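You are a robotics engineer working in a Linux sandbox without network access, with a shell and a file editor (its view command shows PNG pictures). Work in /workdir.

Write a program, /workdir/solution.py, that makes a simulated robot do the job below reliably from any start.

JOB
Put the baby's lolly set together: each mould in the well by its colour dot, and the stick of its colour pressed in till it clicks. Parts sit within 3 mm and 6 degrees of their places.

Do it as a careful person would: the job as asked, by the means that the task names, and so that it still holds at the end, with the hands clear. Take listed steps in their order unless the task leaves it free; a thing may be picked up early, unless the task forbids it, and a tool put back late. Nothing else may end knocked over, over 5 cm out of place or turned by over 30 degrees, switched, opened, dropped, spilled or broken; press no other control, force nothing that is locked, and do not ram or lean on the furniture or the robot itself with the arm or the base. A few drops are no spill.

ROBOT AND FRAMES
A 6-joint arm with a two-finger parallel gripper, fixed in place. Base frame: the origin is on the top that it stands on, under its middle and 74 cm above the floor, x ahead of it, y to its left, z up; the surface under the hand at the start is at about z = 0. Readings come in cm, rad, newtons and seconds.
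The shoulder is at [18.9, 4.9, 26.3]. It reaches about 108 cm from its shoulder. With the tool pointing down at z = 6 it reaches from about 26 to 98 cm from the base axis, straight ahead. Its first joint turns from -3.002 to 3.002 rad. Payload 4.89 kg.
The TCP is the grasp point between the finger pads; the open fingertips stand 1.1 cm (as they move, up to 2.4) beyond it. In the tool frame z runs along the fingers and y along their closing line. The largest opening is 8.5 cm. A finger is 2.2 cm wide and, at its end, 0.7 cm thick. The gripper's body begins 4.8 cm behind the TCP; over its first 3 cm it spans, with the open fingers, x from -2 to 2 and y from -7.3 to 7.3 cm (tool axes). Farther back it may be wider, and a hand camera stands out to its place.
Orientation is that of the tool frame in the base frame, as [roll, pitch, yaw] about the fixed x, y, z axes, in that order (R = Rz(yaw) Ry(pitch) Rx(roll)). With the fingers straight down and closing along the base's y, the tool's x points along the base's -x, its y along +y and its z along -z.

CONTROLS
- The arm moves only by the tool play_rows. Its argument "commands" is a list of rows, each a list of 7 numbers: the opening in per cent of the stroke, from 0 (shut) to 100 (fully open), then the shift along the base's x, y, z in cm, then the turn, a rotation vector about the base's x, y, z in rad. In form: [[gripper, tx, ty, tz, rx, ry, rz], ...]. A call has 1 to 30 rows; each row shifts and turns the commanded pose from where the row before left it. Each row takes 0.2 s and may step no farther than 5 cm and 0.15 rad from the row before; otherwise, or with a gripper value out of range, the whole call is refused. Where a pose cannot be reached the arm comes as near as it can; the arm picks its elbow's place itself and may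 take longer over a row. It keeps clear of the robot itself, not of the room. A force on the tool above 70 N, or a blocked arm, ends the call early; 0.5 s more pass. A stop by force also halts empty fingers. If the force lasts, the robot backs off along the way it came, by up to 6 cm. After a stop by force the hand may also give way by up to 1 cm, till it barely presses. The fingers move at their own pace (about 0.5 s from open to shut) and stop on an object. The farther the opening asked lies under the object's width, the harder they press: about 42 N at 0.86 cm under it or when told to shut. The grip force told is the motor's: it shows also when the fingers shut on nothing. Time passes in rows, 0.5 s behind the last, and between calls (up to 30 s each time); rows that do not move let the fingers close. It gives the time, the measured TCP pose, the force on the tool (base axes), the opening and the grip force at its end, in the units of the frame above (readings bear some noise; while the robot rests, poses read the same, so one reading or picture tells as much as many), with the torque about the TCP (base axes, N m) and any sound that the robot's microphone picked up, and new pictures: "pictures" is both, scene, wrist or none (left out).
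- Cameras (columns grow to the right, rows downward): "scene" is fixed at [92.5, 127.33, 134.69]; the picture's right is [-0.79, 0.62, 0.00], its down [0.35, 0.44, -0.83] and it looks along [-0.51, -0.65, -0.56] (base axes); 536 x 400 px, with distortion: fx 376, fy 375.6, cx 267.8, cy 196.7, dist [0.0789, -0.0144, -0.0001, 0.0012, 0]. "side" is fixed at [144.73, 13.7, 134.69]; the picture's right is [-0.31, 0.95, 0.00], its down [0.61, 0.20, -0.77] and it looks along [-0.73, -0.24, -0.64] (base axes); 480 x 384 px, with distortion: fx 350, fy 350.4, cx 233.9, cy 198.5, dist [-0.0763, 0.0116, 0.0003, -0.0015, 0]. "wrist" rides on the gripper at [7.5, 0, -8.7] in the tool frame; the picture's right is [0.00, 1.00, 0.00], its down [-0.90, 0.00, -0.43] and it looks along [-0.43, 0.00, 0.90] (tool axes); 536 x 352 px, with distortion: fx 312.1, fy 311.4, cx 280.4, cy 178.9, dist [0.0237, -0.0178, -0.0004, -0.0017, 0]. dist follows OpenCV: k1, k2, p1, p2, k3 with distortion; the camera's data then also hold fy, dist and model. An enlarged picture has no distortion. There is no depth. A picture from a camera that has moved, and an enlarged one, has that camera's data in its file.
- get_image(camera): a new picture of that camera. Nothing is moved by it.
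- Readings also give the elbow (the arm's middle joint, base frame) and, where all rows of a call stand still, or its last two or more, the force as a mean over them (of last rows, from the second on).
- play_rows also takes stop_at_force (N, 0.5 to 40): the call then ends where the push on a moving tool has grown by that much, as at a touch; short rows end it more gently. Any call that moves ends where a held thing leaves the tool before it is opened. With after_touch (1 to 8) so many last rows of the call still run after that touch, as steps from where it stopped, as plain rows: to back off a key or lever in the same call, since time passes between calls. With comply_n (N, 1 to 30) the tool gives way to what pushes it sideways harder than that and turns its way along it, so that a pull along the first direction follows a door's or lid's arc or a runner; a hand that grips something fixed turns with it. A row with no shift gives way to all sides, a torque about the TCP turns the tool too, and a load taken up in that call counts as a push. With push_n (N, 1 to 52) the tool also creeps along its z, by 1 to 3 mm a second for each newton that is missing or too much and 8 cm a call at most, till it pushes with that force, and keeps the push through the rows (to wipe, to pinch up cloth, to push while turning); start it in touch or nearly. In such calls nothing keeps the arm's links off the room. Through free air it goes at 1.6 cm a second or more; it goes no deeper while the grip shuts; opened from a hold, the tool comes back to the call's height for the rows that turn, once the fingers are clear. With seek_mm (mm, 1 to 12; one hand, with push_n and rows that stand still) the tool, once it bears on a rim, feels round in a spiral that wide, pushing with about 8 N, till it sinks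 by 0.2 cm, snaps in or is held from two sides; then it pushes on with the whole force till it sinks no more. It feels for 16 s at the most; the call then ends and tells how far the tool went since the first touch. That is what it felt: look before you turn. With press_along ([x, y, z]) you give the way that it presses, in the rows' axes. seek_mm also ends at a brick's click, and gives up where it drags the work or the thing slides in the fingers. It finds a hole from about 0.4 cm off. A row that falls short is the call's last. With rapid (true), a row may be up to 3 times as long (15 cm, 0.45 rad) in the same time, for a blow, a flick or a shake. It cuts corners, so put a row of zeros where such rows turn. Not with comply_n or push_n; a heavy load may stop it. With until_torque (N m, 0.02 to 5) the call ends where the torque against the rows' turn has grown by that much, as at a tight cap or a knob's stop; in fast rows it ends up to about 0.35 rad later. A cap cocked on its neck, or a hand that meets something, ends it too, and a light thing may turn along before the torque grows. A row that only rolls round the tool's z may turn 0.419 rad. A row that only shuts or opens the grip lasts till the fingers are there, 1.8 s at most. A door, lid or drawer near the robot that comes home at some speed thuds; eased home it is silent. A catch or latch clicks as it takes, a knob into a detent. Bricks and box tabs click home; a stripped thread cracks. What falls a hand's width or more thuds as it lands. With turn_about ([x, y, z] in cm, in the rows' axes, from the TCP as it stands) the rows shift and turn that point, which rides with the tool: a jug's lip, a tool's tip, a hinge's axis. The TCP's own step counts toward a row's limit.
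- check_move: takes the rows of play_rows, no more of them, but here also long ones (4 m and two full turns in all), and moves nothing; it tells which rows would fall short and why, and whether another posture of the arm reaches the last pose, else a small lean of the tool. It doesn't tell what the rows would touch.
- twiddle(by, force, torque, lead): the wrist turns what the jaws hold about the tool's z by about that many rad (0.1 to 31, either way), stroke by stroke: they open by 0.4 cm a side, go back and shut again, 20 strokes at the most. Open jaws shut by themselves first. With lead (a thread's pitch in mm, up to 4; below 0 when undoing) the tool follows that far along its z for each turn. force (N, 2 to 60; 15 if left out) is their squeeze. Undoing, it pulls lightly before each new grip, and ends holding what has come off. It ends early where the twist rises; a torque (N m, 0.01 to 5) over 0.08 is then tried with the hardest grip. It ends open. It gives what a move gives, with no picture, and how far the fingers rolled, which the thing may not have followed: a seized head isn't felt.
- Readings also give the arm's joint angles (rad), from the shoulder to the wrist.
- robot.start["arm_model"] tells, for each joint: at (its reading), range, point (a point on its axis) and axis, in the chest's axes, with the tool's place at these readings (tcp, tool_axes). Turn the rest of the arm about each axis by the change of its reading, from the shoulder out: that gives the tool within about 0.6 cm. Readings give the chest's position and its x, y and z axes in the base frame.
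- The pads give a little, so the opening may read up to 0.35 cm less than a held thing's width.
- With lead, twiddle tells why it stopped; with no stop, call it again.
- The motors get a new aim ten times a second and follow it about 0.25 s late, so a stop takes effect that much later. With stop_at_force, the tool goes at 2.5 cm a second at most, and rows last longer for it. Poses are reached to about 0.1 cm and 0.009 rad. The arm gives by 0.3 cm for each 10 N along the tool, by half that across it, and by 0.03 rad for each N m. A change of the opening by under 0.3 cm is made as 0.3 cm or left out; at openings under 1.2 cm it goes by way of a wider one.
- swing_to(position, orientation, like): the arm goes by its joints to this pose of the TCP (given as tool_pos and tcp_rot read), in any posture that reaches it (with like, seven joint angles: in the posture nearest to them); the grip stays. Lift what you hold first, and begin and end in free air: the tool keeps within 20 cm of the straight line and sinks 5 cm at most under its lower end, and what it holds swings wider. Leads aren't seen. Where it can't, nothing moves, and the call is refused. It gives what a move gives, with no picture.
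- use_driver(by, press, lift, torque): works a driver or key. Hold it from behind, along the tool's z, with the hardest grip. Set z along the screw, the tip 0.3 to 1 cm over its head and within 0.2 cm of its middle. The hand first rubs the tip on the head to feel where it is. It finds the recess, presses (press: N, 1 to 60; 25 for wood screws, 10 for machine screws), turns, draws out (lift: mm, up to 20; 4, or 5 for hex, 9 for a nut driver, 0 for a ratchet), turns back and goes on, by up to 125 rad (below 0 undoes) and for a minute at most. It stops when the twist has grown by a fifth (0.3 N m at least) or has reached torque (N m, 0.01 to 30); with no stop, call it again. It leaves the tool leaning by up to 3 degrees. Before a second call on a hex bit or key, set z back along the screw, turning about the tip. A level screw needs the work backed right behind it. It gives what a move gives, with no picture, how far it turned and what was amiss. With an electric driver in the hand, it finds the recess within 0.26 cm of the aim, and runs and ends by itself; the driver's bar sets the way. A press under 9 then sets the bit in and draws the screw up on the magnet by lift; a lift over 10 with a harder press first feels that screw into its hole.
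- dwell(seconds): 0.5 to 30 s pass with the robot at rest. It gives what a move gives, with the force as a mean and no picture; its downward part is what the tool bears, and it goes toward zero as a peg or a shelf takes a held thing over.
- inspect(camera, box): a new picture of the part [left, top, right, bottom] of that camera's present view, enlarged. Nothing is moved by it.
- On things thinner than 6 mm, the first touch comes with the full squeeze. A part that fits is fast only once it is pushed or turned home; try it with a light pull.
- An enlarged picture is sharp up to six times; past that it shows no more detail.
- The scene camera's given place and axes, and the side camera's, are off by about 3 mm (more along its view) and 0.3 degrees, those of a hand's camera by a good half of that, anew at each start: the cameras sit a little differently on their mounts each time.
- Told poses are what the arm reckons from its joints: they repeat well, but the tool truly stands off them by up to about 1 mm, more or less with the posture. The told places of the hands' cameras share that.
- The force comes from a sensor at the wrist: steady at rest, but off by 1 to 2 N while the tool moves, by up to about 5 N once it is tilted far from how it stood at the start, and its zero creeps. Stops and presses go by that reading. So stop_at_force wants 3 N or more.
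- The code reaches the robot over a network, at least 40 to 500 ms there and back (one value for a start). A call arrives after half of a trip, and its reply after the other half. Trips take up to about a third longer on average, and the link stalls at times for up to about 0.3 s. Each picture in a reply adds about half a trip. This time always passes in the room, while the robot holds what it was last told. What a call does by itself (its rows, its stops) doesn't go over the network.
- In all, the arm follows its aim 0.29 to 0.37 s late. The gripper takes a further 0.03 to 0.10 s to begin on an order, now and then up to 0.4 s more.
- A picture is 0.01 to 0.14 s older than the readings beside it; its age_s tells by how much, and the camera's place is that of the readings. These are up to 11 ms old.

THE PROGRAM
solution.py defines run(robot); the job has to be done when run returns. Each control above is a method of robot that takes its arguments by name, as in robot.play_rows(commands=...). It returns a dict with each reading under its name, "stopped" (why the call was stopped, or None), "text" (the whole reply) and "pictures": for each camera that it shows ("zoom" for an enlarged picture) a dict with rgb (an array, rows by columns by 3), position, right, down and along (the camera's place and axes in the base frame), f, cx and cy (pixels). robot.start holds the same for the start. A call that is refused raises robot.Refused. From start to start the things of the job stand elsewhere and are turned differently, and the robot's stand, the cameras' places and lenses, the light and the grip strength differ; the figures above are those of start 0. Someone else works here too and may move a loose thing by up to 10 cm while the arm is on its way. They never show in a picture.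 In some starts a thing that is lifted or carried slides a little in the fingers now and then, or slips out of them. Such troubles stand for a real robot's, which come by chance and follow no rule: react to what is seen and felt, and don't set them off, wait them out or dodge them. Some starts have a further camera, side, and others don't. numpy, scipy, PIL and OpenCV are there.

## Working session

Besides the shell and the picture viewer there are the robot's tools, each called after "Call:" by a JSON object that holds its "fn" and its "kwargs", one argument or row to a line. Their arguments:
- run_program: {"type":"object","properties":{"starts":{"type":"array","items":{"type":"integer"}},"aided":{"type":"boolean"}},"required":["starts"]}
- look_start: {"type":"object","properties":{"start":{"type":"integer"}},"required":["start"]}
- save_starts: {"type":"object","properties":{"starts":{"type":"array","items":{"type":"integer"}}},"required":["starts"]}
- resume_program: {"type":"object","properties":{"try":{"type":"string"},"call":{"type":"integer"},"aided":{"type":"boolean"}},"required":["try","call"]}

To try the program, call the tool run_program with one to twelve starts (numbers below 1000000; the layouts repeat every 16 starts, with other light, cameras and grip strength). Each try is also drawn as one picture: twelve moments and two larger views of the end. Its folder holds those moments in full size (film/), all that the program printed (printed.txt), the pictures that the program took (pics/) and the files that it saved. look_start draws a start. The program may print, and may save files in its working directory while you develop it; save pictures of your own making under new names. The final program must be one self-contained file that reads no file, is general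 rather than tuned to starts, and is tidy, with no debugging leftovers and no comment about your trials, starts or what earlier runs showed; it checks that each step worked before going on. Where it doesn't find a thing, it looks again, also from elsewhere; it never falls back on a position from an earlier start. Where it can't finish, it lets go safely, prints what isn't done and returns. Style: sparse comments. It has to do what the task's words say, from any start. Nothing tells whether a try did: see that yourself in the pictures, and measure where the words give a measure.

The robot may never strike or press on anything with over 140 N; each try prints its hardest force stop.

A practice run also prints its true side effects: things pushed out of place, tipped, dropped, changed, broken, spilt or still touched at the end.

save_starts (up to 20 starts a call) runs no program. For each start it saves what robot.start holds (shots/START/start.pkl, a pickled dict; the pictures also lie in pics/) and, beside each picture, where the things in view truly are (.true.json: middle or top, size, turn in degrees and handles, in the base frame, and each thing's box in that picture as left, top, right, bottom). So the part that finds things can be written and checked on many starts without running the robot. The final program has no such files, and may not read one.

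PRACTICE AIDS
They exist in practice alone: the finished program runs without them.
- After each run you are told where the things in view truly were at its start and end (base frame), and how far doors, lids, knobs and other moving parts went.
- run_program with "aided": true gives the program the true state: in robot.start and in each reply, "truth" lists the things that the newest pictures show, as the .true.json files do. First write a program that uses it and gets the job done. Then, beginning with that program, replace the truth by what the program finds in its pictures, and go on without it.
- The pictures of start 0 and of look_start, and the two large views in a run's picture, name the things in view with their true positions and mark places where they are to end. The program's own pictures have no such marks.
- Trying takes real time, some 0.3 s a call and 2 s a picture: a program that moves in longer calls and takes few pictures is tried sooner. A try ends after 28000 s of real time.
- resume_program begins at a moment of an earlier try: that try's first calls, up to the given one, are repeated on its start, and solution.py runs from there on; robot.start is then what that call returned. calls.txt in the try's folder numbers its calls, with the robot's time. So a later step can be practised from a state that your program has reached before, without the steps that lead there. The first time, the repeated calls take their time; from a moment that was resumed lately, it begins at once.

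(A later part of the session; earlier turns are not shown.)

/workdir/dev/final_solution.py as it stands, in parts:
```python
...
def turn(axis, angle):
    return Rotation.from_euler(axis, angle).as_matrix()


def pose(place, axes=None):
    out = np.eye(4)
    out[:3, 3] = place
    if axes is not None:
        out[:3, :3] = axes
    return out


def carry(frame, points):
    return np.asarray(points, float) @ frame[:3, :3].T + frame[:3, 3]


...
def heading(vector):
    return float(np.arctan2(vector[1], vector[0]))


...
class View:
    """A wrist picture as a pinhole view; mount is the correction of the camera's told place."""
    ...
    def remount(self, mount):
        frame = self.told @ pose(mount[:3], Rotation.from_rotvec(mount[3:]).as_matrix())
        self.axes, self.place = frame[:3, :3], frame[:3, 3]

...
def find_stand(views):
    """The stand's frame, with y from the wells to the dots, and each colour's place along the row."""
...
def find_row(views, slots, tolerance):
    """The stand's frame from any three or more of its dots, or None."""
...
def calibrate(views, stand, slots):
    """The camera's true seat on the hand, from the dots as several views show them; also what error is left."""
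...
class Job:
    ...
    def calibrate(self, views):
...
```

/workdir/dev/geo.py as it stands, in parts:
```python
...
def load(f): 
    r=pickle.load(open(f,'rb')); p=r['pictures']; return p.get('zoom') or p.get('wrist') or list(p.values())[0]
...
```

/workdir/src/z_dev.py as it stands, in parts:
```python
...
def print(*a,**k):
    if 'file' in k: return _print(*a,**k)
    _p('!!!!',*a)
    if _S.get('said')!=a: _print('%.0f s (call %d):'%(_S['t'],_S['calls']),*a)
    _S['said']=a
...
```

```bash
cd /workdir && cat > /tmp/chk2.py <<'EOF'
import numpy as np
D={
7020:((49.7,-23.8,-175),[(61.4,-23.5,-174),(55.6,-24,-174),(49.7,-24.6,-174),(44.1,-25.1,-174),(38.2,-25.6,-174)],[(61.4,-23.4,5),(55.6,-23.9,6),(49.7,-24.5,5),(44.1,-25,6),(38.2,-25.5,-174)]),
7021:((46.7,-23.5,180),[(58.3,-24.3,-179),(52.4,-24.3,180),(46.6,-24.3,180),(40.9,-24.3,180),(35.1,-24.3,180)],[(58.3,-24.3,0),(52.4,-24.3,0),(46.6,-24.3,0),(40.9,-24.2,0),(35.1,-24.2,0)]),
7022:((46.7,-23.5,180),[(58.2,-24.3,180),(52.5,-24.2,-179),(46.6,-24.2,180),(40.8,-24.2,180),(35,-24.2,180)],[(58.2,-24.2,0),(52.5,-24.1,0),(46.6,-24.2,0),(40.8,-24.1,0),(35,-24.2,0)]),
7023:((46.5,-23.2,-177),[(58.2,-23.4,-177),(52.4,-23.6,-177),(46.6,-23.9,-177),(40.8,-24.2,-176),(35,-24.5,-177)],[(58.2,-23.4,3),(52.4,-23.6,3),(46.6,-23.9,3),(40.8,-24.2,3),(35,-24.5,3)]),
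310001:((41.8,9.2,-130),[(49.8,17.6,-130),(46.1,13.1,-129),(42.4,8.7,-129),(38.8,4.2,-130),(35.1,-.4,-129)],[(49.8,17.6,-129),(46.1,13.2,-130),(42.4,8.6,51),(38.9,4.2,50),(35.1,-.4,-130)]),
420009:((44.6,6.4,-135),[(53.4,14,-135),(49.3,9.9,-135),(45.1,5.9,-134),(41.2,1.8,-135),(37.1,-2.4,-135)],[(53.4,14,-135),(49.3,9.9,45),(45.1,5.9,-135),(41.2,1.8,46),(37.1,-2.4,-135)]),
530002:((50.3,-26.2,176),[(61.8,-27.8,176),(56,-27.5,176),(50.2,-26.9,176),(44.5,-26.6,177),(38.7,-26.2,176)],[(61.8,-27.8,176),(56,-27.4,-4),(50.2,-26.9,-4),(44.5,-26.5,-4),(38.7,-26.2,-4)]),
640003:((49.3,-19.2,-161),[(60.5,-16,-160),(55,-17.9,-159),(49.6,-19.8,-160),(44,-21.8,-161),(38.6,-23.8,-161)],[(60.4,-15.9,20),(55,-17.9,20),(49.5,-19.8,20),(44,-21.8,19),(38.6,-23.7,20)]),
750004:((47.5,-20.7,159),[(58.1,-25.6,159),(52.7,-23.5,159),(47.2,-21.4,159),(41.9,-19.3,160),(36.3,-17.3,159)],[(58.1,-25.6,159),(52.7,-23.5,-21),(47.2,-21.3,-21),(41.9,-19.3,-21),(36.3,-17.3,-21)]),
860005:((46.1,-22,178),[(57.7,-23.2,178),(51.9,-23,178),(46.1,-22.7,178),(40.3,-22.5,178),(34.5,-22.3,178)],[(57.7,-23.1,-2),(51.9,-22.9,-2),(46.1,-22.7,-2),(40.3,-22.4,-2),(34.5,-22.2,-2)]),
970006:((46.7,-23.5,180),[(58.3,-24.2,180),(52.5,-24.2,180),(46.7,-24.2,180),(40.8,-24.2,180),(35.1,-24.3,180)],[(58.3,-24.2,0),(52.5,-24.2,0),(46.7,-24.2,0),(40.8,-24.1,0),(35.1,-24.3,0)]),
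88007:((46.5,-22.7,-179),[(58.1,-23.3,-178),(52.4,-23.4,-179),(46.6,-23.5,-178),(40.8,-23.7,-178),(35,-23.8,-178)],[(58.1,-23.2,2),(52.4,-23.4,1),(46.6,-23.6,2),(40.8,-23.6,2),(35,-23.8,1)]),
}
for s,((x,y,a),M,S) in D.items():
    t=np.radians(a);R=np.array([[np.cos(t),-np.sin(t)],[np.sin(t),np.cos(t)]])
    e=[];an=[]
    for P in (M,S):
        for k,(px,py,pa) in enumerate(P):
            l=R.T@[px-x,py-y]
            e.append(np.linalg.norm(l-[(k-2)*5.8,0.8])); an.append(abs((pa-a+90)%180-90))
    print(s,'max shift mm %.1f'%(10*max(e)),'max turn',max(an))
EOF
python3 /tmp/chk2.py; cmp solution.py runs/031_start88007/solution.py && echo final-file-unchanged; cat runs/031_*/printed.txt | sort | uniq -c
```

```text
7020 max shift mm 2.0 max turn 1
7021 max shift mm 1.0 max turn 1
7022 max shift mm 2.2 max turn 1
7023 max shift mm 1.2 max turn 1
310001 max shift mm 2.5 max turn 1
420009 max shift mm 1.5 max turn 1
530002 max shift mm 1.1 max turn 1
640003 max shift mm 3.1 max turn 2
750004 max shift mm 1.5 max turn 1
860005 max shift mm 2.0 max turn 0
970006 max shift mm 2.2 max turn 0
88007 max shift mm 1.3 max turn 1
final-file-unchanged
     12 The lolly set is put together.
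```

View /workdir/runs/031_start88007/film.png

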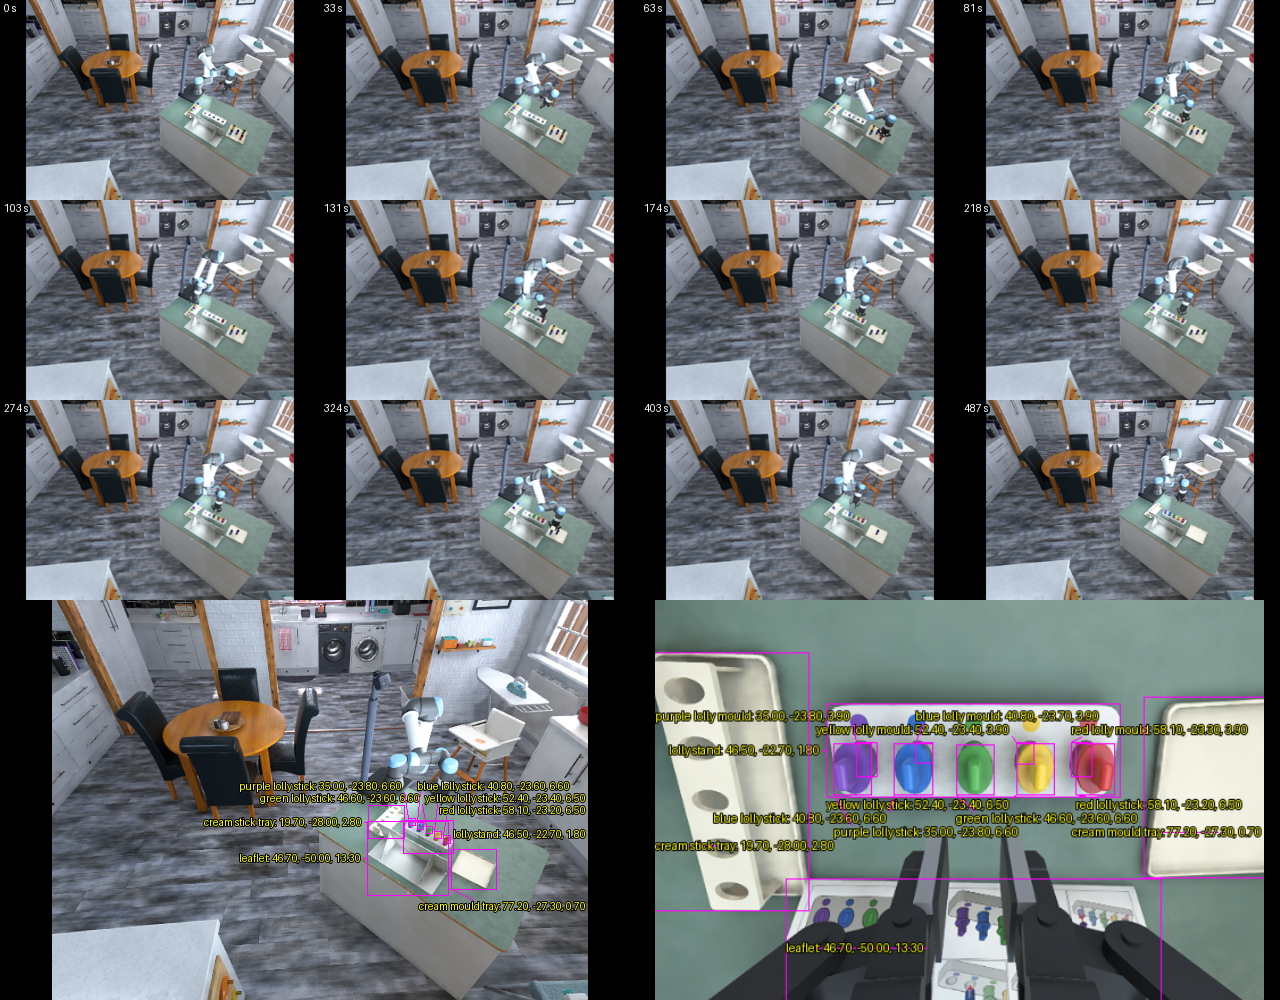

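Call:
{"fn": "save_starts", "kwargs": {
  "starts": [640003,7009]
}}

```text
shots/640003: start.pkl, pics/000_scene.true.json, pics/000_wrist.true.json, pics/000_side.true.json
shots/7009: start.pkl, pics/000_scene.true.json, pics/000_wrist.true.json, pics/000_side.true.json
```

```bash
cd /workdir && ls shots/640003/pics; python3 - <<'EOF'
import json,glob
for s in (640003,7009):
  for f in sorted(glob.glob(f'shots/{s}/pics/*.true.json'))[:1]:
    d=json.load(open(f)); d=d if isinstance(d,list) else d.get('things',d)
    for t in d:
        if 'stand' in str(t)[:80] or 'red' in str(t)[:40]: print(s,t)
EOF
tail -3 runs/031_start640003/calls.txt
```

```text
000_scene.json
000_scene.png
000_scene.true.json
000_side.json
000_side.png
000_side.true.json
000_wrist.json
000_wrist.png
000_wrist.true.json
640003 {'name': 'lolly stand', 'centre': [49.3, -19.2, 1.8], 'size': [29.5, 9.5, 3.6], 'yaw': -161.0, 'tilt': 0, 'foot_top_z': [0.0, 3.6], 'box': [119, 214, 168, 243]}
640003 {'name': 'red lolly mould', 'centre': [84.9, -21.5, 3.5], 'size': [2.7, 4.0, 6.2], 'yaw': -168.0, 'tilt': 0, 'foot_top_z': [0.4, 6.6], 'box': [76, 234, 83, 245]}
640003 {'name': 'red lolly stick', 'centre': [18.5, -34.4, 5.1], 'size': [3.5, 4.9, 8.2], 'yaw': -102.0, 'tilt': 0, 'foot_top_z': [1.0, 9.2], 'box': [181, 195, 188, 202]}
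7009 {'name': 'lolly stand', 'centre': [41.8, 9.1, 1.8], 'size': [29.5, 9.5, 3.6], 'yaw': -130.0, 'tilt': 0, 'foot_top_z': [0.0, 3.6], 'box': [273, 170, 346, 221]}
7009 {'name': 'red lolly mould', 'centre': [75.8, 26.1, 3.5], 'size': [2.7, 4.0, 6.2], 'yaw': -143.0, 'tilt': 0, 'foot_top_z': [0.4, 6.6], 'box': [206, 193, 216, 210]}
7009 {'name': 'red lolly stick', 'centre': [34.0, -25.5, 5.1], 'size': [3.5, 4.9, 8.2], 'yaw': -42.0, 'tilt': 0, 'foot_top_z': [1.0, 9.2], 'box': [341, 127, 352, 143]}
366 452.7 s play_rows
367 452.8 s get_image
368 454.4 s play_rows
```

```bash
cd /workdir && cat runs/031_start640003/pics/005_wrist.json | head -c 900; echo; cat > /tmp/m.py <<'EOF'
import sys,json,glob; sys.dont_write_bytecode=True
sys.path.insert(0,'/workdir')
import numpy as np, solution as S
from PIL import Image
def views(run):
    out=[]
    for f in sorted(glob.glob(run+'/pics/*_wrist.png'))[1:13]:
        j=json.load(open(f[:-4]+'.json')); j['rgb']=np.array(Image.open(f).convert('RGB'))
        cam=S.pose(j['position'],np.array([j[k] for k in('right','down','along')]).T)
        t=S.CAMERA_TILT
        rel=S.pose(S.CAMERA,np.array([[0,1,0],[-np.cos(t),0,-np.sin(t)],[-np.sin(t),0,np.cos(t)]]).T)
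        out.append(S.View(j,cam@np.linalg.inv(rel),1.5,np.zeros(6)))
    return out
for run in ('runs/031_start640003','runs/029_start7011'):
    V=views(run); st,sl=S.find_stand(V); m,e=S.calibrate(V,st,sl)
    for v in V: v.remount(m)
    fr=S.find_row(V[-3:],sl,0.2)
    print(run,'err %.3f'%e,'heading %.2f'%np.degrees(S.heading(fr[:,0])),'centre',S.carry(fr,[0,-3.1,0]).round(2))
    if '640003' in run:
        M=dict(red=(60.5,-16),yellow=(55,-17.9),green=(49.6,-19.8),blue=(44,-21.8),purple=(38.6,-23.8))
        K=dict(red=(60.4,-15.9),yellow=(55,-17.9),green=(49.5,-19.8),blue=(44,-21.8),purple=(38.6,-23.7))
        a=S.heading(fr[:,0]); true=S.pose([49.3,-19.2,0],S.turn('z',a))
        for c in M:
            w=S.carry(true,[sl[c]*5.8,-0.8,0])[:2]; w2=S.carry(fr,[sl[c]*5.8,-3.9,0])[:2]
            print(c,'mm from well (true centre + measured angle): mould %.1f stick %.1f | (measured dots): %.1f %.1f'%tuple(10*np.linalg.norm(np.subtract(P[c],q)) for q in(w,w2) for P in(M,K)))
EOF
python3 /tmp/m.py
```

```text
{"position": [18.14, -51.53, 53.08], "right": [0.1786, -0.9839, 0.0021], "down": [-0.9839, -0.1786, -0.0001], "along": [0.0004, -0.0019, -1.0], "f": 312.1, "cx": 280.4, "cy": 178.9, "fy": 311.4, "dist": [0.0237, -0.0178, -0.0004, -0.0017, 0], "model": "radial", "age_s": 0.036}
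runs/031_start640003 err 0.010 heading 19.51 centre [ 49.22 -19.14   3.6 ]
red mm from well (true centre + measured angle): mould 0.8 stick 2.1 | (measured dots): 0.8 1.2
yellow mm from well (true centre + measured angle): mould 1.2 stick 1.2 | (measured dots): 0.7 0.7
green mm from well (true centre + measured angle): mould 1.6 stick 1.7 | (measured dots): 1.4 0.9
blue mm from well (true centre + measured angle): mould 1.4 stick 1.4 | (measured dots): 0.4 0.4
purple mm from well (true centre + measured angle): mould 0.4 stick 1.3 | (measured dots): 0.5 0.8
runs/029_start7011 err 0.010 heading 19.48 centre [ 49.28 -19.11   3.6 ]
```

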